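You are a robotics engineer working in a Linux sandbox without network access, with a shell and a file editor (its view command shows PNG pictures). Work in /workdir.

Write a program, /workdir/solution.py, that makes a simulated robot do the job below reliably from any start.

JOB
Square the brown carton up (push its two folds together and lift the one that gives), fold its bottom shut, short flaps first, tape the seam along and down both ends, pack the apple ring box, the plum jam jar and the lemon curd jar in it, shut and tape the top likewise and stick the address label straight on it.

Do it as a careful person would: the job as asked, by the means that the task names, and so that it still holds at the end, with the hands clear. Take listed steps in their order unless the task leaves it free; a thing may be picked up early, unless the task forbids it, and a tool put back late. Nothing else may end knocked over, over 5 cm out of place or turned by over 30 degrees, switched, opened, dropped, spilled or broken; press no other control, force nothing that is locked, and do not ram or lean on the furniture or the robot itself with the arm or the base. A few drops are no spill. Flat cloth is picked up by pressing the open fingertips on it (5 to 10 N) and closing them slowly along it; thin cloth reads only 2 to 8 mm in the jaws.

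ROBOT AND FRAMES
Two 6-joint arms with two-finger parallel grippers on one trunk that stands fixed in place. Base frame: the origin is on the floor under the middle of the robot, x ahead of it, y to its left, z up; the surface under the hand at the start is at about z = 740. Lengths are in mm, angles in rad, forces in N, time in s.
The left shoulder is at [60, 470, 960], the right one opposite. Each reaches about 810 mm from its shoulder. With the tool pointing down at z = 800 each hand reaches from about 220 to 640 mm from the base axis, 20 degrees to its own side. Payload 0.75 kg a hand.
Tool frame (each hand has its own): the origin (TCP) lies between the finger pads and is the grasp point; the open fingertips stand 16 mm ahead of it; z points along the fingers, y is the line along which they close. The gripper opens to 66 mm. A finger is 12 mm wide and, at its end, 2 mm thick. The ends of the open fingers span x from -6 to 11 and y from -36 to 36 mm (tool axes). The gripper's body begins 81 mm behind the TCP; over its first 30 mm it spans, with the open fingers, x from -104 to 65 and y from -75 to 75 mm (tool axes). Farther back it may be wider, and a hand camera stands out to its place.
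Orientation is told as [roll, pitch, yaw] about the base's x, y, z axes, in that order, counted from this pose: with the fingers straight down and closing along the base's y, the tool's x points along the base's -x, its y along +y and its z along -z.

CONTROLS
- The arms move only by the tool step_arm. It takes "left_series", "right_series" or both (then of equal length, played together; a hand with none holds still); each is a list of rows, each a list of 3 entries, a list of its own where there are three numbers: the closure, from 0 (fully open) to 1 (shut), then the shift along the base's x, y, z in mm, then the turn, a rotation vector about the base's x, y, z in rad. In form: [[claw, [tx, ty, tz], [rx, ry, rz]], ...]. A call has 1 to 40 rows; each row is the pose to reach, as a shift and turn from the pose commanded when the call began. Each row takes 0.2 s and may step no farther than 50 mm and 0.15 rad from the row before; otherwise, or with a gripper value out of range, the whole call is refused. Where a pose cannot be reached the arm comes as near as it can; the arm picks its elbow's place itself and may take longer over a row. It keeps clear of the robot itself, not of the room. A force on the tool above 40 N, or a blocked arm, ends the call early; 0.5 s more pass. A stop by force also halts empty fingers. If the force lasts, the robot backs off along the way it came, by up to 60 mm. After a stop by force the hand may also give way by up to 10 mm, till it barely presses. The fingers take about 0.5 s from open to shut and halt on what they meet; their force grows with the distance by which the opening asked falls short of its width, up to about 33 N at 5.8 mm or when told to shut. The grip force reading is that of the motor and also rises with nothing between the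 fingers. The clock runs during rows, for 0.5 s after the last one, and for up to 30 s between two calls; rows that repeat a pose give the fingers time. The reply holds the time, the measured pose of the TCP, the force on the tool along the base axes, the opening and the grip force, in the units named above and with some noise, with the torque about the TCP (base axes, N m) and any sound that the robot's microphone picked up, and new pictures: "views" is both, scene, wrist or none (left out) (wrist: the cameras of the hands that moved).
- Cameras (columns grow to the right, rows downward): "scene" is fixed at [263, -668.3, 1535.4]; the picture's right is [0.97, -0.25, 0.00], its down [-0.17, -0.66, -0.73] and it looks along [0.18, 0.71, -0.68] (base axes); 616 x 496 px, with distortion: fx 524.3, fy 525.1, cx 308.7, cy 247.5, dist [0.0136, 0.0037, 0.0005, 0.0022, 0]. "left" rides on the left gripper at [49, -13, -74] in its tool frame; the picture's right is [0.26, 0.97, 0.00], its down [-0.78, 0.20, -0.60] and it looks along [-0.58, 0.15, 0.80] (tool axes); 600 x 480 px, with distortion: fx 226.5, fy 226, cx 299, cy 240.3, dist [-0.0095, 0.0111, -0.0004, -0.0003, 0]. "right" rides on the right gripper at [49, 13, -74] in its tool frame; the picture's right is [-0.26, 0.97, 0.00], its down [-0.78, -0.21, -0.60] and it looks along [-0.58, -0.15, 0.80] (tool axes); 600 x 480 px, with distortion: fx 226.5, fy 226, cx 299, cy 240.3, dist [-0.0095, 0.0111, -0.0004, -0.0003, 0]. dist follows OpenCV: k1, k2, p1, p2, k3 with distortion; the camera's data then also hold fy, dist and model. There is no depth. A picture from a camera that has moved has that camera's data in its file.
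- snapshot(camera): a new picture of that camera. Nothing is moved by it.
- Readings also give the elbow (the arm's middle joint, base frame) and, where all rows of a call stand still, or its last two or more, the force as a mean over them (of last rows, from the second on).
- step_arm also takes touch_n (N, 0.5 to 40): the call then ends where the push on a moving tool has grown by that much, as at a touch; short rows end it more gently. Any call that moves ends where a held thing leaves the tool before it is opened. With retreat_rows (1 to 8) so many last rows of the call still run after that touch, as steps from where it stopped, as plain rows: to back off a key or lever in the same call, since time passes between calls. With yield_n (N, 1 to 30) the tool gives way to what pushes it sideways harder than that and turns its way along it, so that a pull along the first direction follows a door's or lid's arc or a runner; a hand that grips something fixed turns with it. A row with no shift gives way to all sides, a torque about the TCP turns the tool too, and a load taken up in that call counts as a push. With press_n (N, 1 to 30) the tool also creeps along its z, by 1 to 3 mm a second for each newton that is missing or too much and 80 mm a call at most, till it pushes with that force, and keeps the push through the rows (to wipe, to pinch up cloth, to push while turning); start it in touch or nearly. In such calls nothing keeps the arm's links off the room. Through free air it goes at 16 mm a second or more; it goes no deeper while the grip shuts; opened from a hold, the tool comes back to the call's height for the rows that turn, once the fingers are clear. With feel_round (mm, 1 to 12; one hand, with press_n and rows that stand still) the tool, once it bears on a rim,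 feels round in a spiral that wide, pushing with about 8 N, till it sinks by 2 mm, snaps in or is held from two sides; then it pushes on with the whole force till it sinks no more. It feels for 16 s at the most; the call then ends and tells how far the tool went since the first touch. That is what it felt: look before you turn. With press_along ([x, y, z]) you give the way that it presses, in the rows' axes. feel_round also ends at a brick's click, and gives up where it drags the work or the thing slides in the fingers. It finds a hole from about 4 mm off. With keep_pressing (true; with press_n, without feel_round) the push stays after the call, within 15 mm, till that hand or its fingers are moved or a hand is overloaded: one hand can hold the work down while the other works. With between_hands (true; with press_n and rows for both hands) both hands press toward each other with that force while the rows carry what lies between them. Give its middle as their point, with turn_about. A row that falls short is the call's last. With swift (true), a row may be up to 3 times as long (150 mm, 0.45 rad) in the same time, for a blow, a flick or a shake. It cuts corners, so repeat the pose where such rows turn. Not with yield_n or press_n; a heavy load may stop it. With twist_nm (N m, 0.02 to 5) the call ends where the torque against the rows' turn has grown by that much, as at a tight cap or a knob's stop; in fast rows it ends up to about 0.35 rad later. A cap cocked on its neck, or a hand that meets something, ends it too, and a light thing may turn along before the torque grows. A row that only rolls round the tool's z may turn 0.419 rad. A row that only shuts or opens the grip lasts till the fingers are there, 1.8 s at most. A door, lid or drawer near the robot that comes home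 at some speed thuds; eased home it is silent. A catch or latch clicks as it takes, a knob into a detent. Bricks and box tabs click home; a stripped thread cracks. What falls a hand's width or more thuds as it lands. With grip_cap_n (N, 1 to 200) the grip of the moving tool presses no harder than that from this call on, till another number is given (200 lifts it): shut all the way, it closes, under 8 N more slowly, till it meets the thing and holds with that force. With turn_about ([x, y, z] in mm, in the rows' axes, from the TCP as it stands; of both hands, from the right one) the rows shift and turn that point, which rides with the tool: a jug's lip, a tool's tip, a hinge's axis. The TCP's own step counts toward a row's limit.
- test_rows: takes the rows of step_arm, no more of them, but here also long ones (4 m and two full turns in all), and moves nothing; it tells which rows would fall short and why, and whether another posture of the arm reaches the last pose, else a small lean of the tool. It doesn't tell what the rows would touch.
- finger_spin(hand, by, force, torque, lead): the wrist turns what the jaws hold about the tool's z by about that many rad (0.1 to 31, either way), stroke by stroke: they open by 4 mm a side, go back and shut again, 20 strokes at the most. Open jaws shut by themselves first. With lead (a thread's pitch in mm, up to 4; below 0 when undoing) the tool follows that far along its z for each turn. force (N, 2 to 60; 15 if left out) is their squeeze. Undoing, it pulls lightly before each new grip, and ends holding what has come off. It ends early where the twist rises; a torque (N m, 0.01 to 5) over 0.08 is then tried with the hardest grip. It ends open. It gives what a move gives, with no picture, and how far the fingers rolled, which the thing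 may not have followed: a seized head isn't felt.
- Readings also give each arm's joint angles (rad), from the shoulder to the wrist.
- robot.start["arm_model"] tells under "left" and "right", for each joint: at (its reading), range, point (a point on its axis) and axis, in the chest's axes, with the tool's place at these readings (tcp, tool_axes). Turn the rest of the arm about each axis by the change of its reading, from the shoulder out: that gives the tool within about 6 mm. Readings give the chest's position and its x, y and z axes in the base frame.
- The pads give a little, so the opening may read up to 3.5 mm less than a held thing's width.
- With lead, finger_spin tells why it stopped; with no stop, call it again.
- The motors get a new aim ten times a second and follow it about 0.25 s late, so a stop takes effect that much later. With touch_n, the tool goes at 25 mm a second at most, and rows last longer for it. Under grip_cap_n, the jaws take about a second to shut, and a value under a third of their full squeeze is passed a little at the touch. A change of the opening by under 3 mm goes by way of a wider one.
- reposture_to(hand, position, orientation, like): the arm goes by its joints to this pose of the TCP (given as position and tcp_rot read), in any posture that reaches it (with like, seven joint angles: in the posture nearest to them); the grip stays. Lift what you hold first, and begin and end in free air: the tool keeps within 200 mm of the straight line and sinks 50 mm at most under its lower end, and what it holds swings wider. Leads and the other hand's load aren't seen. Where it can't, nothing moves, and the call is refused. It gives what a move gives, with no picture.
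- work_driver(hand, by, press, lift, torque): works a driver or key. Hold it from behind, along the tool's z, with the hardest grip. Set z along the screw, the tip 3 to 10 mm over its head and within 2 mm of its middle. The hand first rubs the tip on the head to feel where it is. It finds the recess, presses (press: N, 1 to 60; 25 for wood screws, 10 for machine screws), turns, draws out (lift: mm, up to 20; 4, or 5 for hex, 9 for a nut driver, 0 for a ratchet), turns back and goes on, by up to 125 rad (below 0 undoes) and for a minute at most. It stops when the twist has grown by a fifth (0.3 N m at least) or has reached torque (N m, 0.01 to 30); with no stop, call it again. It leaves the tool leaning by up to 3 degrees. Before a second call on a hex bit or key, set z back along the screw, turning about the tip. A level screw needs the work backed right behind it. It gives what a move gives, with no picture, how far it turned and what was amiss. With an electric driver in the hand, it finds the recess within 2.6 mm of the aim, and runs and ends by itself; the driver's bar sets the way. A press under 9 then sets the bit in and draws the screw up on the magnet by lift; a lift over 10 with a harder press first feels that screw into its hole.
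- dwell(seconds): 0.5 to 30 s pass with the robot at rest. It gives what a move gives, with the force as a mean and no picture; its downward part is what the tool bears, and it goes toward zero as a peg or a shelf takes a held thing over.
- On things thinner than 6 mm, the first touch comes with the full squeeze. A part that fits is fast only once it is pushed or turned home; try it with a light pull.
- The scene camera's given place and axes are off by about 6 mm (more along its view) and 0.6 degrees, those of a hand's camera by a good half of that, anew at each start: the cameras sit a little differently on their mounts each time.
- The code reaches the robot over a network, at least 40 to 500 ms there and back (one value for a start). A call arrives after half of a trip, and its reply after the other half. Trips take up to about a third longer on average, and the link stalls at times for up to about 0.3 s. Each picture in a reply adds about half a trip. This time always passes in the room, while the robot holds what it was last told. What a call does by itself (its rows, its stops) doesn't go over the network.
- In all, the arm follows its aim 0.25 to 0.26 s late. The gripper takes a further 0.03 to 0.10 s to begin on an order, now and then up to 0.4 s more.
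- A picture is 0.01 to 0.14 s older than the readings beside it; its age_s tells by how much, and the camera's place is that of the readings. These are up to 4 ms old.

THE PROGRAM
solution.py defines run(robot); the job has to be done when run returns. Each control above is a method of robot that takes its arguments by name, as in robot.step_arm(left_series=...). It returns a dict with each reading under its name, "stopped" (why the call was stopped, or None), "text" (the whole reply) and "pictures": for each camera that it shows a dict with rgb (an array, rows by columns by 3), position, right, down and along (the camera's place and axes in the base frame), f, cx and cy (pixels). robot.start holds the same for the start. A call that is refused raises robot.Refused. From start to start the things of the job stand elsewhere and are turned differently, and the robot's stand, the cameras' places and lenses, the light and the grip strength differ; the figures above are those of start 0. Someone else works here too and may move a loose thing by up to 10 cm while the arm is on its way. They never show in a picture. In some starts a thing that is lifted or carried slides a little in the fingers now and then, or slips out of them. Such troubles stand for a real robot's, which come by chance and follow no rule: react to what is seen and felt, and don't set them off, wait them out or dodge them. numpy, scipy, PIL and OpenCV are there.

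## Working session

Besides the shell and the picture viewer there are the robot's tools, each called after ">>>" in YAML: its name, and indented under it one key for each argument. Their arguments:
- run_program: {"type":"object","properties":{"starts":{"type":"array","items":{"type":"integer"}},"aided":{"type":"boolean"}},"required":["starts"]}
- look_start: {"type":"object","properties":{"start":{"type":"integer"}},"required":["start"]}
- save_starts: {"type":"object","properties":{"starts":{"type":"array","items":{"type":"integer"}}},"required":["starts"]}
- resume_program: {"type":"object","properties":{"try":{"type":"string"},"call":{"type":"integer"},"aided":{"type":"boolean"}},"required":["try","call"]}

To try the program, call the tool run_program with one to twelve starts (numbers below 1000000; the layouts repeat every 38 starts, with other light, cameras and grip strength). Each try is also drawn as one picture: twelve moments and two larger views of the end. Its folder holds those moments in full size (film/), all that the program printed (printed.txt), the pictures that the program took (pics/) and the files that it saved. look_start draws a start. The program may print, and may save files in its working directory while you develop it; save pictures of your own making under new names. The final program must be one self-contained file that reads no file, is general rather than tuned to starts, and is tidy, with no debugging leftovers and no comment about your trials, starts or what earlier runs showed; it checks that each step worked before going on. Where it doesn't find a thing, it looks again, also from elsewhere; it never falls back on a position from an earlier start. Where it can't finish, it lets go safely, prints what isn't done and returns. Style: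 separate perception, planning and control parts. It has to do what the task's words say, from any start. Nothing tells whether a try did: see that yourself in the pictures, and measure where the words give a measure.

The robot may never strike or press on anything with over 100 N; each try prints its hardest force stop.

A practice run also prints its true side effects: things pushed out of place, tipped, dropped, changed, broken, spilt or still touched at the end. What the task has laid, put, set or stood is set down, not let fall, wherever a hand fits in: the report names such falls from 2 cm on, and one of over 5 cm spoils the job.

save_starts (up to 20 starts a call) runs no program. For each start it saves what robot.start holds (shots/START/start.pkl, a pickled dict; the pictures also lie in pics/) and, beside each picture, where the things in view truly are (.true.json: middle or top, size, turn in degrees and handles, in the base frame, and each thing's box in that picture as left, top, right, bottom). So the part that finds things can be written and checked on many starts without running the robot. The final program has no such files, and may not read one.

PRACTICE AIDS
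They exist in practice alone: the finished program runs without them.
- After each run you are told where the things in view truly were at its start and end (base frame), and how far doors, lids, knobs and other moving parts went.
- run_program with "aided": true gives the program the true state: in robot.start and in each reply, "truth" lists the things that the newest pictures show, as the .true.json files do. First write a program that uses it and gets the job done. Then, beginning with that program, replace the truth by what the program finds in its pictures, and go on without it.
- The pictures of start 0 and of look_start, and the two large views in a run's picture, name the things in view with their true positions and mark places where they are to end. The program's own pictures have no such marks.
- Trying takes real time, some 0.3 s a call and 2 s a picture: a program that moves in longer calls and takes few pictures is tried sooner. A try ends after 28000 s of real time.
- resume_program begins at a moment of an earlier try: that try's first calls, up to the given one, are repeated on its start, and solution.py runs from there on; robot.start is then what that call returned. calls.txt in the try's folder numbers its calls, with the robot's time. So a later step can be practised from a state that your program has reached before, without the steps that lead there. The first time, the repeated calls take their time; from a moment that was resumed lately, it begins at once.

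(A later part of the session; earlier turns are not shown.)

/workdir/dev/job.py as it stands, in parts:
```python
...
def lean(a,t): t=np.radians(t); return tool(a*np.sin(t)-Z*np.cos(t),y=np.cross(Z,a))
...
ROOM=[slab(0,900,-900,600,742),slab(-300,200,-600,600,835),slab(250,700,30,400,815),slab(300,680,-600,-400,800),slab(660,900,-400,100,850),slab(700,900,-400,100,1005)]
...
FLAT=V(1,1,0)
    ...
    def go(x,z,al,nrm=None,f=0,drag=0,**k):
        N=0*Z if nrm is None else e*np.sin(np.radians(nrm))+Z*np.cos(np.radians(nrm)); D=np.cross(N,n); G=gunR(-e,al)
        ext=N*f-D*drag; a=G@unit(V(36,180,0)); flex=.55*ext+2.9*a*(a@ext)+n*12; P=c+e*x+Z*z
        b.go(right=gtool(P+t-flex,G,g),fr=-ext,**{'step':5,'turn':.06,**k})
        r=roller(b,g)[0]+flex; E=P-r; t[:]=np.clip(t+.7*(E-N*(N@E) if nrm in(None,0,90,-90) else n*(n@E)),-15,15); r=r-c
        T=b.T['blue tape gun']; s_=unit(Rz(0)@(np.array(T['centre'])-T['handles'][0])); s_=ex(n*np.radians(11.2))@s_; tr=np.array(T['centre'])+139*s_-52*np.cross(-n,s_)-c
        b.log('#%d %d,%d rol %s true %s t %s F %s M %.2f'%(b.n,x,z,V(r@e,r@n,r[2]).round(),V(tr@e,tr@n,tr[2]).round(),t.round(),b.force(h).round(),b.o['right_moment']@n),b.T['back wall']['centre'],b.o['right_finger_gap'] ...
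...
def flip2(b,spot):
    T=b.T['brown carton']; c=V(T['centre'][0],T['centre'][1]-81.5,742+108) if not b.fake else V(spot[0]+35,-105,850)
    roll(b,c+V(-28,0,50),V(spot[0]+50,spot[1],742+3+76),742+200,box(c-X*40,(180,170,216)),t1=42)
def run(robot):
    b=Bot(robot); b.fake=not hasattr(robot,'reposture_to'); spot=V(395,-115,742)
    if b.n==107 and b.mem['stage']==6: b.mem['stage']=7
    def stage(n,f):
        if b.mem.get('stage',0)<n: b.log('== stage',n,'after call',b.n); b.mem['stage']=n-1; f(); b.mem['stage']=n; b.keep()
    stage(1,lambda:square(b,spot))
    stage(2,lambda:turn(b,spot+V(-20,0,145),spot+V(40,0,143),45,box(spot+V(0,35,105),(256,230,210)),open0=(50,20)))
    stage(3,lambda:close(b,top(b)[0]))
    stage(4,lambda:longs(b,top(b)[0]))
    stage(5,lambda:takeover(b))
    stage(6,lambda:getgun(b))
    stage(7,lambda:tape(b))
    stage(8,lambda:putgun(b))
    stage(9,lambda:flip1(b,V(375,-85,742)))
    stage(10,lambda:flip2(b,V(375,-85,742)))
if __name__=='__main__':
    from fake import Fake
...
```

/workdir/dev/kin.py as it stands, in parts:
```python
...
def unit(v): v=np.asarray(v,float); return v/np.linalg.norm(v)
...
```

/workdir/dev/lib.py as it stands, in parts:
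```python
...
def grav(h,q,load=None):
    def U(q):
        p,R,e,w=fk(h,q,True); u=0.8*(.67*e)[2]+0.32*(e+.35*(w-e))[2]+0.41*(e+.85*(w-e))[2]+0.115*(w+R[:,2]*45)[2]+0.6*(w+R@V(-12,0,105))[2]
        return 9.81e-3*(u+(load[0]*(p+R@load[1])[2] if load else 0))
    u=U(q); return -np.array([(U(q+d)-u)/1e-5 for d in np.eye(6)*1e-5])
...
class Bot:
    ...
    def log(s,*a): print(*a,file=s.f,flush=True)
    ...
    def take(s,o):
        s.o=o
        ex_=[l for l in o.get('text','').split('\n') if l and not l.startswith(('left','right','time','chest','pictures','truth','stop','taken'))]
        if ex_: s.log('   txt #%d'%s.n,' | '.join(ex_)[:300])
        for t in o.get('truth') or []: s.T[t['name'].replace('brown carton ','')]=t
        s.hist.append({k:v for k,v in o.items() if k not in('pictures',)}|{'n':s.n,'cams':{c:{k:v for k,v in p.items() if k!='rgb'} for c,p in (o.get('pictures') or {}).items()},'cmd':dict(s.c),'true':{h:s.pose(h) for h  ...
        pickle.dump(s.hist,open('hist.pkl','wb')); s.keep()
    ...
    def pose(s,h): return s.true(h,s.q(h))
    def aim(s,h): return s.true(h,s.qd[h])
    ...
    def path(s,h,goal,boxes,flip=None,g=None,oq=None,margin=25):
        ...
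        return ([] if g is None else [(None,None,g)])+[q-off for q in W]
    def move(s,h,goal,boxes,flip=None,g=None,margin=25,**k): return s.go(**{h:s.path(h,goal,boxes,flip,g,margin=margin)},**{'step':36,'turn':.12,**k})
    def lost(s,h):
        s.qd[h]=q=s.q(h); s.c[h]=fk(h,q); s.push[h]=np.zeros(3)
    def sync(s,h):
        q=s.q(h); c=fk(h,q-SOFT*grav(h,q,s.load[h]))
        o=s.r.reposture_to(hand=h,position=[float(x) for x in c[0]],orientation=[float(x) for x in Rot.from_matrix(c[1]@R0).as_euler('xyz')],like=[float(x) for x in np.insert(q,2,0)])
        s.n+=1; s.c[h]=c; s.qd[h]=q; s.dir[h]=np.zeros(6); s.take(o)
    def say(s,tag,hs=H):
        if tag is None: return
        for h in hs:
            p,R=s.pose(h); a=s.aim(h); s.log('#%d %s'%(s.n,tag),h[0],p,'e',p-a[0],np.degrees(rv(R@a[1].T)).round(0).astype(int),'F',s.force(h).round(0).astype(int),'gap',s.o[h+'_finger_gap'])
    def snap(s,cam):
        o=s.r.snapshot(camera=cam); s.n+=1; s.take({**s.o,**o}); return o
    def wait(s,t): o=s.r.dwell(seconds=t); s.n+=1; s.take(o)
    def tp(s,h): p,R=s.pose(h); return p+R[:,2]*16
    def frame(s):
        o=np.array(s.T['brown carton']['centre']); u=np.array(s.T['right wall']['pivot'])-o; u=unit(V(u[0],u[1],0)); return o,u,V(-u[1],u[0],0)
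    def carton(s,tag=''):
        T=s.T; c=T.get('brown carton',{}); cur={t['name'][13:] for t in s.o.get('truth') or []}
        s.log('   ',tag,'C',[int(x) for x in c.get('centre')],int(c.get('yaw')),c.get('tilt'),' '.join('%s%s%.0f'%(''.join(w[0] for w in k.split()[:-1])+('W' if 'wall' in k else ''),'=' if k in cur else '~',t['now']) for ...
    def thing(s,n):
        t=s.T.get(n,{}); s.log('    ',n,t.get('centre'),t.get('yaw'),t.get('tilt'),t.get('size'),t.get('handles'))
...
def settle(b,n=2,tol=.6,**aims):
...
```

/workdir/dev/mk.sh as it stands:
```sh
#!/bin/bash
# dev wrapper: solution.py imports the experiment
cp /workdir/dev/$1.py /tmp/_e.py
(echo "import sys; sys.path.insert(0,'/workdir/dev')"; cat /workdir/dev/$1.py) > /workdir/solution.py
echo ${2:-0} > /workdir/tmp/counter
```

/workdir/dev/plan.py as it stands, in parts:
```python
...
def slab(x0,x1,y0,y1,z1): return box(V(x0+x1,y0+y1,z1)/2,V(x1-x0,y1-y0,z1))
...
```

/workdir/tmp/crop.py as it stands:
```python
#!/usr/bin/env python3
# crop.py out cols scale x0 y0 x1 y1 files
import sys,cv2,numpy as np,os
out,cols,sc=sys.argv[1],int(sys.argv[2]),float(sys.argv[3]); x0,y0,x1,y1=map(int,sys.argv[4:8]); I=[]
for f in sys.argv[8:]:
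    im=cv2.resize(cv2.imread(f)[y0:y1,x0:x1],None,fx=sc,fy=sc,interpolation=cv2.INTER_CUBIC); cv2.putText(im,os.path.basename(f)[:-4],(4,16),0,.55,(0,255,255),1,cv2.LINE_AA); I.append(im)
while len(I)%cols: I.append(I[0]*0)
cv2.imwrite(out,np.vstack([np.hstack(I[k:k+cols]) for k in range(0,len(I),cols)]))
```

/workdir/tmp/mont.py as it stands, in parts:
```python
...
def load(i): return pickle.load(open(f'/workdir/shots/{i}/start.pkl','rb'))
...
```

```bash
cd /workdir; python3 - <<'E'
s=open('dev/lib.py').read()
a=s.index("    def move(s,h,goal"); z=s.index("    def lost(")
s=s[:a]+'''    def move(s,h,goal,boxes,flip=None,g=None,margin=25,**k):
        W=s.path(h,goal,boxes,flip,g,margin=margin); run=[]; q=s.qd[h]; k={'step':36,'turn':.12,**k}
        for w in W:
            if isinstance(w,np.ndarray):
                if q[4]*w[4]<0 or min(abs(q[4]),abs(w[4]))<.2:
                    if run: s.go(**{h:run},step=36,turn=.12); run=[]
                    s.jump(h,w); q=w; continue
                q=w
            run.append(w)
        s.go(**{h:run or [W[-1]]},**k)
        e=np.degrees(s.q(h)-s.qd[h])
        if np.abs(e).max()>8 and not s.fake: raise RuntimeError('lost %s'%e)
    def jump(s,h,q):
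        c=fk(h,q-SOFT*grav(h,q,s.load[h])); t=s.o['time']
        if s.fake: s.go(**{h:[q]},step=36,turn=.12); return
        o=s.r.reposture_to(hand=h,position=[float(x) for x in c[0]],orientation=[float(x) for x in Rot.from_matrix(c[1]@R0).as_euler('xyz')],like=[float(x) for x in np.insert(q,2,0)])
        s.n+=1; s.c[h]=c; s.qd[h]=q; s.dir[h]=np.zeros(6); s.push[h]=np.zeros(3); s.take(o); s.log('   jump %.1fs'%(o['time']-t),np.degrees(s.q(h)-q),o['stopped'])
'''+s[z:]
s=s.replace("('left','right','time','chest','pictures','truth','stop','taken'))]","('left_','right_','left joints','right joints','time','chest','pictures','truth','stop','taken'))]")
open('dev/lib.py','w').write(s)
E
python3 dev/job.py | tail -2; dev/mk.sh job
```

```text
#153 free L [430.  21. 834.] [-0. -0.  0.] R [ 428. -193.  821.] [-0. -0.  0.] th 2.0 [465.0, -14.0, 744.0] -89.0 0
```

>>> resume_program:
  try: "047_start0"
  call: 115
  aided: true

```text
start 0: the program ran to its end; ended at 350 s after 22 calls; force stops 0; side effects: none; picture: runs/048_start0/film.png
truly, at the start (base frame, mm): brown carton middle [465.0, -14.0, 744.0], turned -89.0 degrees; apple ring box middle [408.0, 199.0, 771.0], turned 111.0 degrees; brown carton inside top [422.0, -15.0, 825.0], turned -89.0 degrees; plum jam jar middle [296.0, 109.0, 775.0], turned 28.0 degrees; lemon curd jar middle [309.0, 197.0, 775.0], turned 20.0 degrees; address label middle [569.0, 248.0, 815.0], turned -124.0 degrees; brown carton left bottom flap middle [379.0, 9.0, 750.0], turned to 0.0 degrees (shut 90.0, open 0.0); brown carton front bottom flap middle [376.0, -16.0, 744.0], turned to 0.0 degrees (shut 90.0, open 0.0); brown carton back bottom flap middle [379.0, -176.0, 753.0], turned to 0.0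 degrees (shut 90.0, open 0.0); brown carton left wall middle [464.0, 11.0, 750.0], turned to 2.0 degrees (shut 90.0, open 0.0); brown carton right bottom flap middle [383.0, -201.0, 747.0], turned to -0.0 degrees (shut 90.0, open 0.0); brown carton back wall middle [467.0, -174.0, 753.0], turned to 178.0 degrees (shut 90.0, open 0.0); brown carton right wall middle [468.0, -199.0, 747.0], turned to 2.0 degrees (shut 90.0, open 0.0); brown carton left top flap middle [549.0, 13.0, 750.0], turned to 0.0 degrees (shut 90.0, open 0.0); brown carton front top flap middle [553.0, -12.0, 744.0], turned to 0.0 degrees (shut 90.0, open 0.0); brown carton back top flap middle [556.0, -172.0, 753.0], turned to 0.0 degrees (shut 90.0, open 0.0)
truly, at the end (base frame, mm): brown carton middle [377.0, -3.0, 792.0], turned 0.0 degrees; apple ring box middle [408.0, 200.0, 771.0], turned 110.0 degrees; plum jam jar middle [296.0, 109.0, 775.0], turned 28.0 degrees; lemon curd jar middle [309.0, 197.0, 775.0], turned 20.0 degrees; address label middle [569.0, 248.0, 815.0], turned -124.0 degrees; brown carton back top flap middle [383.0, -166.0, 881.0], turned to 1.0 degrees (shut 90.0, open 0.0); brown carton back wall middle [383.0, -167.0, 792.0], turned to 92.3 degrees (shut 90.0, open 0.0); brown carton front top flap middle [377.0, -4.0, 881.0], turned to 1.0 degrees (shut 90.0, open 0.0); brown carton front bottom flap middle [377.0, -44.0, 744.0], turned to 90.1 degrees (shut 90.0, open 0.0); brown carton back bottom flap middle [383.0, -126.0, 744.0], turned to 90.1 degrees (shut 90.0, open 0.0); brown carton right top flap middle [486.0, -85.0, 877.0], turned to 1.0 degrees (shut 90.0, open 0.0); brown carton right wall middle [487.0, -86.0, 792.0], turned to 87.7 degrees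 (shut 90.0, open 0.0); brown carton right bottom flap middle [446.0, -87.0, 748.0], turned to 89.8 degrees (shut 90.0, open 0.0); brown carton left bottom flap middle [314.0, -84.0, 748.0], turned to 89.8 degrees (shut 90.0, open 0.0); brown carton left wall middle [273.0, -85.0, 792.0], turned to 87.7 degrees (shut 90.0, open 0.0); brown carton left top flap middle [273.0, -85.0, 877.0], turned to 0.1 degrees (shut 90.0, open 0.0)
truly, parts that move: brown carton left bottom flap turns from 90 (shut) to 0 (open) degrees: 0 at the start, 0 to 90 on the way, 89.8 at the end; brown carton front bottom flap turns from 90 (shut) to 0 (open) degrees: 0 at the start, 0 to 90.3 on the way, 90.1 at the end; brown carton back bottom flap turns from 90 (shut) to 0 (open) degrees: 0 at the start, 0 to 90.2 on the way, 90.1 at the end; brown carton left wall turns from 90 (shut) to 0 (open) degrees: 2 at the start, 2 to 87.7 on the way, 87.7 at the end; brown carton right bottom flap turns from 90 (shut) to 0 (open) degrees: -0 at the start, -0 to 90 on the way, 89.8 at the end; brown carton back wall turns from 90 (shut) to 0 (open) degrees: 178 at the start, 92.3 to 178 on the way, 92.3 at the end; brown carton right wall turns from 90 (shut) to 0 (open) degrees: 2 at the start, 2 to 87.7 on the way, 87.7 at the end; brown carton left top flap turns from 90 (shut) to 0 (open) degrees: 0 at the start, 0 to 0.1 on the way, 0.1 at the end
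```

```bash
cd /workdir; R=$(tmp/L); cat $R/log.txt | cut -c1-200; python3 tmp/crop.py tmp/a.png 3 1.2 80 60 480 440 $R/pics/*_scene.png
```

```text
state from 047_start0/state.pkl 115 0.9
== stage 9 after call 115
   route left 1 [ 48.  34. 111. -22. -52. -69.] clr [26.]
   jump 2.9s [ 0.2 -0.8 -0.3  0.2  0.  -0.2] None
   route right 3 [  5.  22. 141. -62. -77. -65.] clr [33.]
   jump 2.2s [-0.   0.6  0.5  0.4 -0.1 -0.1] None
#123 near L [406. -48. 888.] [-3.  5.  3.] R [ 406. -219.  885.] [-2. -3.  3.] th 87.7 [411.0, -52.0, 871.0] 179.0 90
#124 clamped L [407. -48. 888.] [-2. 14.  2.] R [ 407. -218.  885.] [ -1. -10.   2.] th 87.7 [412.0, -52.0, 871.0] 179.0 90
#125 turned L [428. -23. 881.] [-5. 14.  1.] R [ 425. -195.  878.] [ -5. -12.   1.] th 87.7 [411.0, -28.0, 879.0] -84.0 91
   q [  40.   42.   73. -121.  -48.   99.] [  17.   24.  106. -121.  -61.   77.]
#126 down L [428. -23. 853.] [ 1. 10.  3.] R [ 426. -195.  850.] [  2. -10.   1.] th 87.7 [413.0, -28.0, 851.0] -91.0 91
#128 free L [424.   1. 849.] [ 6. -4. -3.] R [ 425. -219.  851.] [ 5.  1. -3.] th 87.7 [413.0, -28.0, 851.0] -90.0 92
== stage 10 after call 128
   route left 3 [ 48.  31. 118. -19. -60. -80.] clr [32.]
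   route right 3 [ 11.  21. 144. -55. -81. -78.] clr [33.]
#132 near L [389. -25. 903.] [-4.  6.  4.] R [ 389. -197.  900.] [-2. -4.  2.] th 87.7 [416.0, -27.0, 851.0] -89.0 92
#133 clamped L [389. -25. 903.] [-1. 13.  4.] R [ 391. -196.  900.] [ -1. -11.   4.] th 87.7 [417.0, -27.0, 851.0] -89.0 92
#134 turned L [427.   0. 851.] [-5. 13.  1.] R [ 426. -171.  849.] [ -4. -12.  -0.] th 87.7 [378.0, -4.0, 802.0] 0.0 91
   q [  41.   39.   80. -131.  -39.   97.] [  24.   24.  108. -124.  -47.   75.]
#135 down L [435.   1. 838.] [-1. 16. 14.] R [ 431. -170.  838.] [ -9. -22.  27.] th 87.7 [377.0, -4.0, 792.0] 0.0 90
#137 free L [424.  24. 820.] [ 4. -3. -3.] R [ 426. -194.  826.] [ 2.  2. -2.] th 87.7 [377.0, -3.0, 792.0] 0.0 90
```

View /workdir/tmp/a.png

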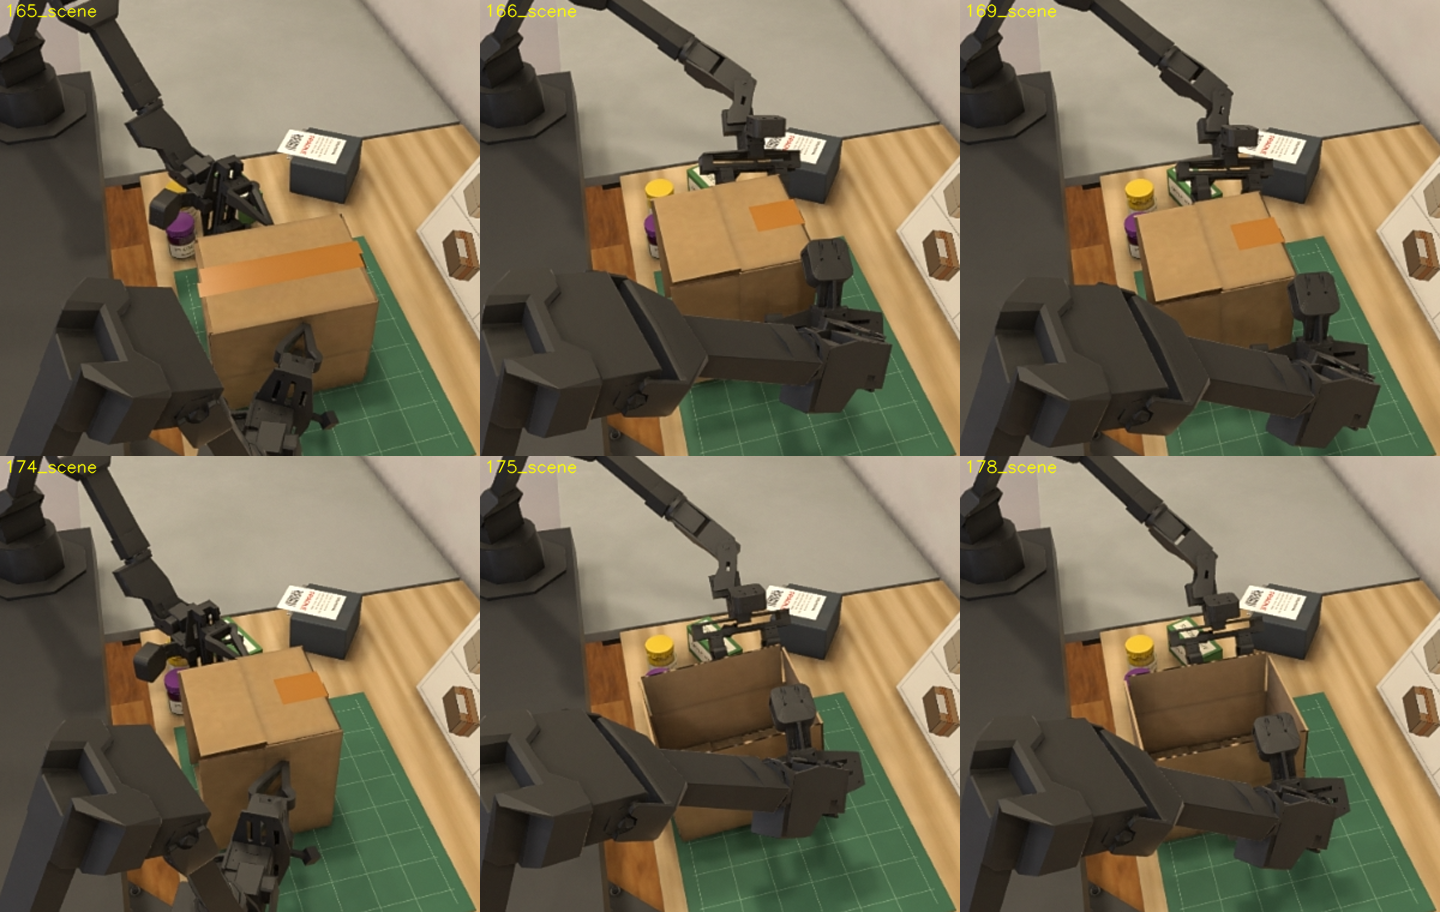

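```bash
cd /workdir
python3 - <<'E'
s=open('dev/job.py').read()
z=s.index('def run(')
s=s[:z]+'''GOODS=('apple ring box','plum jam jar','lemon curd jar')
def base(b):
    if b.fake: return V(340,-95,742),X,Y
    T=b.T['brown carton']; e=Rz(T['yaw'])@X; e=e*np.sign(e[0]); n=np.cross(Z,e); sk=90-b.T['left wall']['now']
    return V(*(np.array(T['centre'])-n*81.5+e*1.42*sk)[:2],742),e,n
def pack(b,name,ex_,push,t=28,off=0):
    h='left'; c,e,n=base(b); T=b.T[name]; p=np.array(T['centre']); hh=T['size'][2]
    others=[box(b.T[k]['centre'],b.T[k]['size'],b.T[k]['yaw']) for k in GOODS if k!=name]; room=ROOM[:2]+ROOM[3:]+others+[box(c+Z*90,(220,170,180)),slab(490,650,170,330,815)]
    a=Rz(T['yaw'])@X if 'box' in name else -Y; a=a*np.sign(-a[1]); R=lean(a,t); G=p+Z*(hh/2-8)+a*off-R[:,0]*2.75
    b.move(h,(G+Z*70,R),room+[box(p,T['size'],T['yaw'])],g=0); b.go(left=(G+Z*28,R),step=12); settle(b,left=(G+Z*28,R),tol=1); b.snap(h)
    b.go(left=(b.aim(h)[0]-Z*28,R),step=6); b.go(left=(None,None,1),hold=4); b.say('grip',[h])
    b.load[h]=(.15,R.T@(p-G)); b.go(left=(G+Z*40,R),step=8); b.say('lift',[h]); b.go(left=(G+Z*205,R),step=20,views='both'); b.thing(name)
    R=lean(-n,t)
    def at(x,y,z): return (c+e*x+n*y+Z*z-R[:,0]*2.75,R)
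    z0=7+hh-8; n0=-38
    b.go(left=at(ex_,-18 if off else 20,z0+190),step=20); b.go(left=at(ex_,n0,z0+125),step=10); settle(b,left=at(ex_,n0,z0+125),tol=1.5,n=1); b.say('mouth',[h]); b.snap('scene'); b.thing(name)
    b.go(left=(b.aim(h)[0]-Z*110,R),step=10,views='scene'); b.say('low',[h]); b.thing(name); b.carton()
    b.load[h]=None; b.go(left=(b.aim(h)[0]-Z*17,R),step=4); b.say('down',[h]); b.go(left=(None,None,0),hold=3); tr=(b.aim(h)[0]-b.pose(h)[0])*FLAT
    b.go(left=(at(ex_,n0,z0+35)[0]+tr,R),step=8,views='both'); b.thing(name); b.carton()
    if push:
        s=np.sign(ex_); yy=n0+off*.6+8
        b.go(left=[at(-s*10,yy-10,z0+35)+(1,),at(-s*22,yy-10,z0+35)],step=8,hold=2); b.go(left=at(-s*22,yy-8,z0+2),step=8); b.say('beside',[h])
        b.go(left=[at(s*14,yy-8,z0+2)]+[at(s*14,yy-8,z0+2)+(g,) for g in(.8,.6,.4,.2,0)],step=6,hold=2,views='both'); b.say('pushed',[h]); b.thing(name); b.carton()
        b.go(left=at(0,n0,z0+35),step=8)
    b.go(left=[at(0,n0,z0+120),at(0,30,z0+170)],step=15,views='both'); b.thing(name); b.carton()
'''+s[z:]
s=s.replace("V(375,-85,742)","V(335,-95,742)").replace("c+V(-28,0,50),V(spot[0]+50,spot[1],742+3+76)","c+V(-18,0,50),V(spot[0]+50,spot[1],742+3+70)")
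s=s.replace("if __name__","    stage(11,lambda:pack(b,GOODS[0],14,True,26,22))\n    stage(12,lambda:pack(b,GOODS[1],-16,True))\n    stage(13,lambda:pack(b,GOODS[2],0,False))\nif __name__")
open('dev/job.py','w').write(s)
E
python3 dev/job.py | tail -12; dev/mk.sh job
```

```text
   route right 3 [ 23.  31.  44.  37.  76. -72.] clr [12.]
   route right 3 [-17.   6. 136.  93.  25.  59.] clr [59.]
   route left 1 [ 47.  34. 110. -23. -52. -68.] clr [26.]
   route right 3 [  6.  22. 139. -62. -77. -65.] clr [33.]
   q [  43.   37.   82. -117.  -43.   96.] [  18.   19.  115. -118.  -58.   73.]
   route left 3 [ 52.  28. 124. -15. -63. -83.] clr [32.]
   route right 3 [ 14.  19. 150. -51. -83. -82.] clr [33.]
   q [  45.   36.   87. -128.  -34.   96.] [  25.   19.  118. -119.  -43.   69.]
   route left 1 [  33.   19.  108. -153.  -35.  124.] clr [47.]
#161 lift l [425.  171.4 847.2] e [ 8.3 -4.7 11.9] [ 0 -3  1] F [0 0 0] gap 66.0
     apple ring box [408.0, 199.0, 771.0] 111.0 0 [115.0, 50.0, 62.0] None
Traceback (most recent call last):
  File "/workdir/dev/job.py", line 197, in <module>
    try: run(Fake(s))
         ~~~^^^^^^^^^
  File "/workdir/dev/job.py", line 191, in run
    stage(11,lambda:pack(b,GOODS[0],14,True,26,22))
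    ~~~~~^^^^^^^^^^^^^^^^^^^^^^^^^^^^^^^^^^^^^^^^^^
  File "/workdir/dev/job.py", line 180, in stage
    if b.mem.get('stage',0)<n: b.log('== stage',n,'after call',b.n); b.mem['stage']=n-1; f(); b.mem['stage']=n; b.keep()
                                                                                         ~^^
  File "/workdir/dev/job.py", line 191, in <lambda>
    stage(11,lambda:pack(b,GOODS[0],14,True,26,22))
                    ~~~~^^^^^^^^^^^^^^^^^^^^^^^^^^
  File "/workdir/dev/job.py", line 166, in pack
    b.go(left=at(ex_,-18 if off else 20,z0+190),step=20); b.go(left=at(ex_,n0,z0+125),step=10); settle(b,left=at(ex_,n0,z0+125),tol=1.5,n=1); b.say('mouth',[h]); b.snap('scene'); b.thing(name)
    ~~~~^^^^^^^^^^^^^^^^^^^^^^^^^^^^^^^^^^^^^^^^^^^^^^^^
  File "/workdir/dev/lib.py", line 76, in go
    Rw={h:s.rows(h,w,step,turn) for h,w in W.items()}
          ~~~~~~^^^^^^^^^^^^^^^
  File "/workdir/dev/lib.py", line 66, in rows
    if not ok(q1): raise RuntimeError('unreach %s %s %s'%(h,p+d*(i+1)/n,q1))
                   ^^^^^^^^^^^^^^^^^^^^^^^^^^^^^^^^^^^^^^^^^^^^^^^^^^^^^^^^^
RuntimeError: unreach left [358.2 -96.  994.6] None
```

```bash
cd /workdir
python3 - <<'E'
s=open('dev/job.py').read()
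a=s.index('def pack('); z=s.index('def run(')
s=s[:a]+'''def pick(b,h,name,a,t,off=0):
    c,e,n=base(b); T=b.T[name]; p=np.array(T['centre']); hh=T['size'][2]
    others=[box(b.T[k]['centre'],b.T[k]['size'],b.T[k]['yaw']) for k in GOODS if k!=name]; room=ROOM[:2]+ROOM[3:]+others+[box(c+Z*90,(220,170,180)),slab(490,650,170,330,815)]
    R=lean(a,t); G=p+Z*(hh/2-8)+a*off-R[:,0]*2.75
    b.move(h,(G+Z*60,R),room+[box(p,T['size'],T['yaw'])],g=0); b.go(**{h:(G+Z*28,R)},step=12); settle(b,**{h:(G+Z*28,R)},tol=1); b.snap(h)
    b.go(**{h:(b.aim(h)[0]-Z*28,R)},step=6); b.go(**{h:(None,None,1)},hold=4); b.say('grip',[h])
    b.load[h]=(.15,R.T@(p-G)); b.go(**{h:(G+Z*30,R)},step=8,views='wrist'); b.say('lift',[h]); b.thing(name)
    return G,R,room
def relay(b,name,to,a1,t=25):
    h='left'; T=b.T[name]; a=Rz(T['yaw'])@X if 'box' in name else unit(V(1,-1,0)); a=a*np.sign(-a[1]); G,R,room=pick(b,h,name,a,t)
    R1=lean(a1,t); G1=V(*to,0)-R1[:,0]*2.75*FLAT+Z*G[2]
    b.go(left=[(G+Z*95,R),(G1+Z*95,R1),(G1+Z*20,R1)],step=20); settle(b,left=(G1+Z*20,R1),tol=1.5,n=1)
    b.load[h]=None; b.go(left=(b.aim(h)[0]-Z*20,R1),step=5); b.say('down',[h]); b.go(left=(None,None,0),hold=3); b.go(left=(b.aim(h)[0]+Z*60,R1),step=12,views='both'); b.thing(name)
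    b.go(left=(V(330,300,960),R1))
    if b.fake: T['centre'][:2]=to; T['yaw']=np.degrees(np.arctan2(a1[1],a1[0]))
def pack(b,name,ex_,push,t=24,off=0):
    h='right'; c,e,n=base(b); T=b.T[name]; hh=T['size'][2]; a=Rz(T['yaw'])@X if 'box' in name else unit(V(.3,1,0)); a=a*np.sign(a[1])
    G,R,room=pick(b,h,name,a,t,off); u=unit(FLAT*(SH[h]-G))
    b.go(right=[(G+Z*100+u*10,R),(G+Z*200+u*45,R)],step=20); b.thing(name)
    R=lean(n,t)
    def at(x,y,z): return (c+e*x+n*y+Z*z-R[:,0]*2.75,R)
    z0=7+hh-8; n0=35
    b.go(right=at(ex_,n0,z0+195),step=20); settle(b,right=at(ex_,n0,z0+190),tol=1.5,n=1); b.say('mouth',[h]); b.snap('scene'); b.thing(name)
    b.go(right=(b.aim(h)[0]-Z*175,R),step=14,views='scene'); b.say('low',[h]); b.thing(name); b.carton()
    b.load[h]=None; b.go(right=(b.aim(h)[0]-Z*17,R),step=4); b.say('down',[h]); b.go(right=(None,None,0),hold=3); tr=(b.aim(h)[0]-b.pose(h)[0])*FLAT
    b.go(right=(at(ex_,n0,z0+35)[0]+tr,R),step=8,views='both'); b.thing(name); b.carton()
    if push:
        s=np.sign(ex_); yy=n0-8
        b.go(right=[at(-s*10,yy,z0+35)+(1,),at(-s*22,yy,z0+35)],step=8,hold=2); b.go(right=at(-s*22,yy,z0+2),step=8); b.say('beside',[h])
        b.go(right=[at(s*14,yy,z0+2)]+[at(s*14,yy,z0+2)+(g,) for g in(.8,.6,.4,.2,0)],step=6,hold=2,views='both'); b.say('pushed',[h]); b.thing(name); b.carton()
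        b.go(right=at(0,n0,z0+35),step=8)
    b.go(right=at(0,n0,z0+150),step=15,views='both'); b.thing(name); b.carton()
'''+s[z:]
s=s.replace("V(335,-95,742)","V(395,-120,742)").replace("V(340,-95,742)","V(395,-120,742)")
a=s.index("    stage(11,"); z=s.index("if __name__")
s=s[:a]+'''    stage(10.5,lambda:b.go(left=[(b.aim('left')[0]+Y*60+Z*90,),(V(330,300,960),)],right=(b.aim('right')[0]+Z*80-Y*40,)))
    stage(11,lambda:pack(b,GOODS[1],16,True))
    stage(12,lambda:relay(b,GOODS[0],(330,90),unit(V(-.2,-1,0))))
    stage(13,lambda:pack(b,GOODS[0],-14,True,24,22))
    stage(14,lambda:relay(b,GOODS[2],(320,90),unit(V(.5,-1,0))))
    stage(15,lambda:pack(b,GOODS[2],0,False))
'''+s[z:]
open('dev/job.py','w').write(s)
E
python3 dev/job.py | tail -8; dev/mk.sh job
```

```text
   route right 3 [67. 46. 59.  3. 51. -8.] clr [36.]
   route left 1 [  31.   18.  112. -152.  -33.  121.] clr [37.]
   route right 3 [ 63.  52.  49.   8.  56. -19.] clr [28.]
   route left 1 [ 48.   4. 131.  -4.  21.   6.] clr [37.]
   route right 3 [ 64.  45.  62.   5.  50. -12.] clr [36.]
     lemon curd jar [320, 90, 775.0] -63.43494882292201 0 [54.0, 54.0, 70.0] None
     C [465, -14, 744] -89 0 lW=2 rW=2
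```

>>> resume_program:
  try: "047_start0"
  call: 115
  aided: true

```text
start 0: the program ran to its end; ended at 535 s after 110 calls; force stops 1, the hardest at 40 N; side effects: none; picture: runs/049_start0/film.png
truly, at the start (base frame, mm): brown carton middle [465.0, -14.0, 744.0], turned -89.0 degrees; apple ring box middle [408.0, 199.0, 771.0], turned 111.0 degrees; brown carton inside top [422.0, -15.0, 825.0], turned -89.0 degrees; plum jam jar middle [296.0, 109.0, 775.0], turned 28.0 degrees; lemon curd jar middle [309.0, 197.0, 775.0], turned 20.0 degrees; address label middle [569.0, 248.0, 815.0], turned -124.0 degrees; brown carton left bottom flap middle [379.0, 9.0, 750.0], turned to 0.0 degrees (shut 90.0, open 0.0); brown carton front bottom flap middle [376.0, -16.0, 744.0], turned to 0.0 degrees (shut 90.0, open 0.0); brown carton back bottom flap middle [379.0, -176.0, 753.0], turned to 0.0 degrees (shut 90.0, open 0.0); brown carton left wall middle [464.0, 11.0, 750.0], turned to 2.0 degrees (shut 90.0, open 0.0); brown carton right bottom flap middle [383.0, -201.0, 747.0], turned to -0.0 degrees (shut 90.0, open 0.0); brown carton back wall middle [467.0, -174.0, 753.0], turned to 178.0 degrees (shut 90.0, open 0.0); brown carton right wall middle [468.0, -199.0, 747.0], turned to 2.0 degrees (shut 90.0, open 0.0); brown carton left top flap middle [549.0, 13.0, 750.0], turned to 0.0 degrees (shut 90.0, open 0.0); brown carton front top flap middle [553.0, -12.0, 744.0], turned to 0.0 degrees (shut 90.0, open 0.0); brown carton back top flap middle [556.0, -172.0, 753.0], turned to 0.0 degrees (shut 90.0, open 0.0)
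truly, at the end (base frame, mm): brown carton middle [441.0, -26.0, 792.0], turned -3.0 degrees; apple ring box middle [361.0, -92.0, 780.0], turned 90.0 degrees; plum jam jar middle [509.0, -64.0, 784.0], turned 36.0 degrees; lemon curd jar middle [440.0, -69.0, 780.0], turned 16.0 degrees; address label middle [569.0, 248.0, 815.0], turned -124.0 degrees; brown carton front top flap middle [441.0, -25.0, 881.0], turned to -1.2 degrees (shut 90.0, open 0.0); brown carton right top flap middle [546.0, -114.0, 877.0], turned to 1.0 degrees (shut 90.0, open 0.0); brown carton left top flap middle [332.0, -102.0, 877.0], turned to -1.3 degrees (shut 90.0, open 0.0); brown carton back top flap middle [438.0, -189.0, 881.0], turned to 0.9 degrees (shut 90.0, open 0.0); brown carton right wall middle [547.0, -114.0, 792.0], turned to 87.7 degrees (shut 90.0, open 0.0); brown carton left wall middle [333.0, -102.0, 792.0], turned to 87.7 degrees (shut 90.0, open 0.0); brown carton back wall middle [438.0, -190.0, 792.0], turned to 92.3 degrees (shut 90.0, open 0.0); brown carton front bottom flap middle [439.0, -67.0, 744.0], turned to 90.0 degrees (shut 90.0, open 0.0); brown carton right bottom flap middle [506.0, -113.0, 747.0], turned to 89.7 degrees (shut 90.0, open 0.0); brown carton left bottom flap middle [374.0, -103.0, 747.0], turned to 89.7 degrees (shut 90.0, open 0.0); label feeder middle [590.0, 233.0, 777.0], turned -124.0 degrees
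truly, parts that move: brown carton left bottom flap turns from 90 (shut) to 0 (open) degrees: 0 at the start, 0 to 90 on the way, 89.7 at the end; brown carton front bottom flap turns from 90 (shut) to 0 (open) degrees: 0 at the start, 0 to 90.3 on the way, 90 at the end; brown carton back bottom flap turns from 90 (shut) to 0 (open) degrees: 0 at the start, 0 to 90.2 on the way, 90 at the end; brown carton left wall turns from 90 (shut) to 0 (open) degrees: 2 at the start, 2 to 87.7 on the way, 87.7 at the end; brown carton right bottom flap turns from 90 (shut) to 0 (open) degrees: -0 at the start, -0 to 90 on the way, 89.7 at the end; brown carton back wall turns from 90 (shut) to 0 (open) degrees: 178 at the start, 92.3 to 178 on the way, 92.3 at the end; brown carton right wall turns from 90 (shut) to 0 (open) degrees: 2 at the start, 2 to 87.7 on the way, 87.7 at the end; brown carton left top flap turns from 90 (shut) to 0 (open) degrees: 0 at the start, -2.8 to 0 on the way, -1.3 at the end
```

```bash
cd /workdir; R=$(tmp/L); grep -v -E "route|jump| q " $R/log.txt | cut -c1-150 | sed 's/\.0//g'; python3 tmp/crop.py tmp/a.png 6 .9 100 80 460 400 $(ls $R/pics/*_scene.png | tail -n +6)
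```

```text
state from 048_start0/state.pkl 115 0
== stage 9 after call 115
#123 near L [406. -48. 888.] [-3.  4.  2.] R [ 406. -218.  883.] [-2. -1.  0.] th 87.7 [410, -52, 871] 179 90
#124 clamped L [407. -47. 888.] [-2. 12.  3.] R [ 407. -218.  883.] [ -1. -10.   1.] th 87.7 [411, -52, 871] 180 90
#125 turned L [448. -40. 881.] [-5. 15.  0.] R [ 445. -212.  878.] [ -6. -12.   0.] th 87.7 [432, -45, 880] -79 91
#126 down L [449. -40. 852.] [ 1. 10.  2.] R [ 445. -212.  850.] [  0. -10.   2.] th 87.7 [433, -45, 851] -81 91
#128 free L [444. -17. 849.] [ 6. -5. -3.] R [ 445. -236.  850.] [ 5.  1. -2.] th 87.7 [433, -45, 851] -90 92
== stage 10 after call 128
#132 near L [419. -42. 903.] [-3.  5.  2.] R [ 419. -214.  900.] [-3. -4.  3.] th 87.7 [436, -44, 851] -89 92
#133 clamped L [419. -42. 903.] [-1. 11.  4.] R [ 420. -214.  900.] [ -2. -10.   4.] th 87.7 [437, -44, 851] -89 92
#134 turned L [446. -35. 846.] [-6. 16.  0.] R [ 446. -207.  844.] [ -4. -12.   0.] th 87.7 [395, -39, 830] 0 93
#135 down L [448. -35. 816.] [-0.  9.  2.] R [ 447. -208.  815.] [  1. -11.   1.] th 87.7 [396, -39, 800] 0 93
#137 free L [445. -10. 814.] [ 6. -5. -3.] R [ 444. -230.  815.] [ 6.  2. -2.] th 87.7 [396, -39, 792] 0 90
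== stage 10.5 after call 137
== stage 11 after call 138
#147 grip r [297.  111.5 802.7] e [-0.5  2.   4.5] [1 0 0] F [-1 -2  4] gap 48.5
#148 lift r [296.8 109.6 827.5] e [ 0.1 -1.8 -5.6] [-1  0  0] F [ 1  1 -5] gap 48.4
     plum jam jar [297, 107, 800] 28 0 [54, 54, 70] None
     plum jam jar [279, 67, 971] 28 0 [54, 54, 70] None
#151 mouth r [ 415.2  -82.8 1002.6] e [ 1.1 -0.1  1.4] [0 0 0] F [0 1 0] gap 48.4
     plum jam jar [416, -85, 975] 44 0 [54, 54, 70] None
#153 low r [413.9 -83.  827. ] e [-0.1 -0.4  0.7] [0 0 0] F [0 0 0] gap 48.4
     plum jam jar [415, -85, 799] 44 1 [54, 54, 70] None
     C [396, -39, 792] 0 90 bb=90 fb=90 lb=90 lW=88 rb=90 rW=88
#154 down r [415.2 -83.4 811.7] e [ 1.1 -0.8  2.5] [0 0 0] F [-1 -2  5] gap 48.4
     plum jam jar [412, -86, 783] 45 7 [54, 54, 70] None
     C [396, -39, 792] 0 90 bb=90 fb=90 lb=90 lW=88 rb=90 rW=88
#158 beside r [374.7 -87.4 819.4] e [-2.6  3.6  5.3] [0 0 0] F [-2 -2  7] gap 0
#159 pushed r [412.8 -90.4 816. ] e [-0.4  0.6  1.9] [0 0 0] F [-3 -3  0] gap 66
     plum jam jar [481, -79, 784] 47 0 [54, 54, 70] None
     C [442, -35, 792] -1 90 bb=90 fb=90 lb=90 lW=88 rb=90 rW=88
     plum jam jar [473, -80, 784] 46 0 [54, 54, 70] None
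     C [435, -35, 792] -2 90 bb=90 fb=90 lb=90 lW=88 rb=90 rW=88
== stage 12 after call 161
#167 grip l [408.4 198.9 793.5] e [-1.2  0.  -0.8] [0 0 0] F [-2  0  4] gap 47.8
#168 lift l [409.8 198.6 825.9] e [0.9 0.9 0.8] [0 0 0] F [ 1 -1 -4] gap 47.8
     apple ring box [409, 200, 803] 111 0 [115, 50, 62] None
#171 down l [328.6  87.4 795. ] e [-1.  -0.9  1.5] [0 0 0] F [0 0 5] gap 47.8
     apple ring box [330, 88, 772] 79 1 [115, 50, 62] None
== stage 13 after call 174
#181 grip r [335.8 111.2 795.8] e [1.3 0.3 4.4] [0 0 0] F [-2 -6  3] gap 48.1
#182 lift r [335.4 111.6 823. ] e [ 0.8 -0.5 -3.1] [0 0 0] F [ 0  1 -4] gap 48.1
     apple ring box [331, 87, 800] 78 2 [115, 50, 62] None
     apple ring box [312, 47, 972] 78 2 [115, 50, 62] None
#185 mouth r [423.1 -79.  992.6] e [ 0.6 -1.2 -1.8] [0 0 0] F [ 1  1 -1] gap 48.1
     apple ring box [423, -103, 969] 87 2 [115, 50, 62] None
#187 low r [432.3 -63.2 870.2] e [ 9.8 14.6 50.7] [ 4 -4  0] F [-9 -9 38] gap 48.1
     apple ring box [434, -87, 849] 87 6 [115, 50, 62] None
     C [443, -29, 792] -3 90 bb~90 fb=90 ft=-3 lb=90 lW=88 rb=90 rW=88
   STOP #188 stopped in row 4 (right hand): the force on the tool passed its limit at 40 N (the readings are from after the stop); the commande
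#188 down r [433.9 -61.6 869.3] e [0. 0. 0.] [0 0 0] F [-2 -1  3] gap 48.2
     apple ring box [423, -107, 830] 79 30 [115, 50, 62] None
     C [445, -26, 792] -3 90 bb~90 fb=90 lb=90 lW=88 rb=90 rW=88
#192 beside r [462.7 -86.  819.6] e [ 4.3  1.9 13.5] [ 1 -1  0] F [1 0 2] gap 0
#193 pushed r [426.  -84.6 818.4] e [ 3.5  2.  12.3] [ 1 -1  0] F [ 5  3 -2] gap 65.7
     apple ring box [361, -92, 780] 90 0 [115, 50, 62] None
     C [441, -26, 792] -3 90 bb=90 fb=90 lb=90 lW=88 rb=90 rW=88
     apple ring box [361, -92, 780] 90 0 [115, 50, 62] None
     C [441, -26, 792] -3 90 bb~90 fb=90 lb=90 lW=88 rb=90 rW=88
== stage 14 after call 195
#202 grip l [310.4 196.3 802.2] e [-0.3  1.  -0.9] [0 0 0] F [-1  0  5] gap 48.4
#203 lift l [310.8 196.1 832.5] e [ 0.   0.9 -0.6] [0 0 0] F [ 1  0 -6] gap 48.4
     lemon curd jar [309, 196, 805] 20 0 [54, 54, 70] None
#205 down l [320.7  89.4 802.4] e [-0.5  1.7 -0.8] [0 0 0] F [1 1 2] gap 48.4
     lemon curd jar [320, 90, 775] 2 0 [54, 54, 70] None
== stage 15 after call 208
#215 grip r [320.2  92.9 803.2] e [ 3.   3.6 14.7] [ 1 -1  0] F [-1 -2  5] gap 48.3
#216 lift r [322.7  94.1 838.1] e [2.  1.7 4.9] [ 0 -1  0] F [ 0  1 -6] gap 47.9
     lemon curd jar [323, 90, 810] 2 1 [54, 54, 70] None
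     lemon curd jar [304, 50, 980] 2 1 [54, 54, 70] None
#219 mouth r [ 442.4  -68.9 1000.5] e [ 3.8  1.8 10.1] [ 1 -1  0] F [ 7  5 -1] gap 47.9
     lemon curd jar [444, -72, 972] 16 1 [54, 54, 70] None
#221 low r [441.  -67.9 828.5] e [ 2.4  2.8 13. ] [ 1 -1  0] F [1 0 0] gap 47.6
     lemon curd jar [443, -71, 800] 15 1 [54, 54, 70] None
     C [441, -26, 792] -3 90 bb~90 fb=90 lb=90 lW=88 rb=90 rW=88
#222 down r [440.1 -66.  814.2] e [ 1.5  4.7 15.8] [ 1 -1  0] F [0 1 4] gap 47.5
     lemon curd jar [440, -69, 780] 16 0 [54, 54, 70] None
     C [441, -26, 792] -3 90 bb~90 fb=90 lb=90 lW=88 rb=90 rW=88
     lemon curd jar [440, -69, 780] 16 0 [54, 54, 70] None
     C [441, -26, 792] -3 90 bb~90 fb=90 lb=90 lW=88 rb=90 rW=88
```

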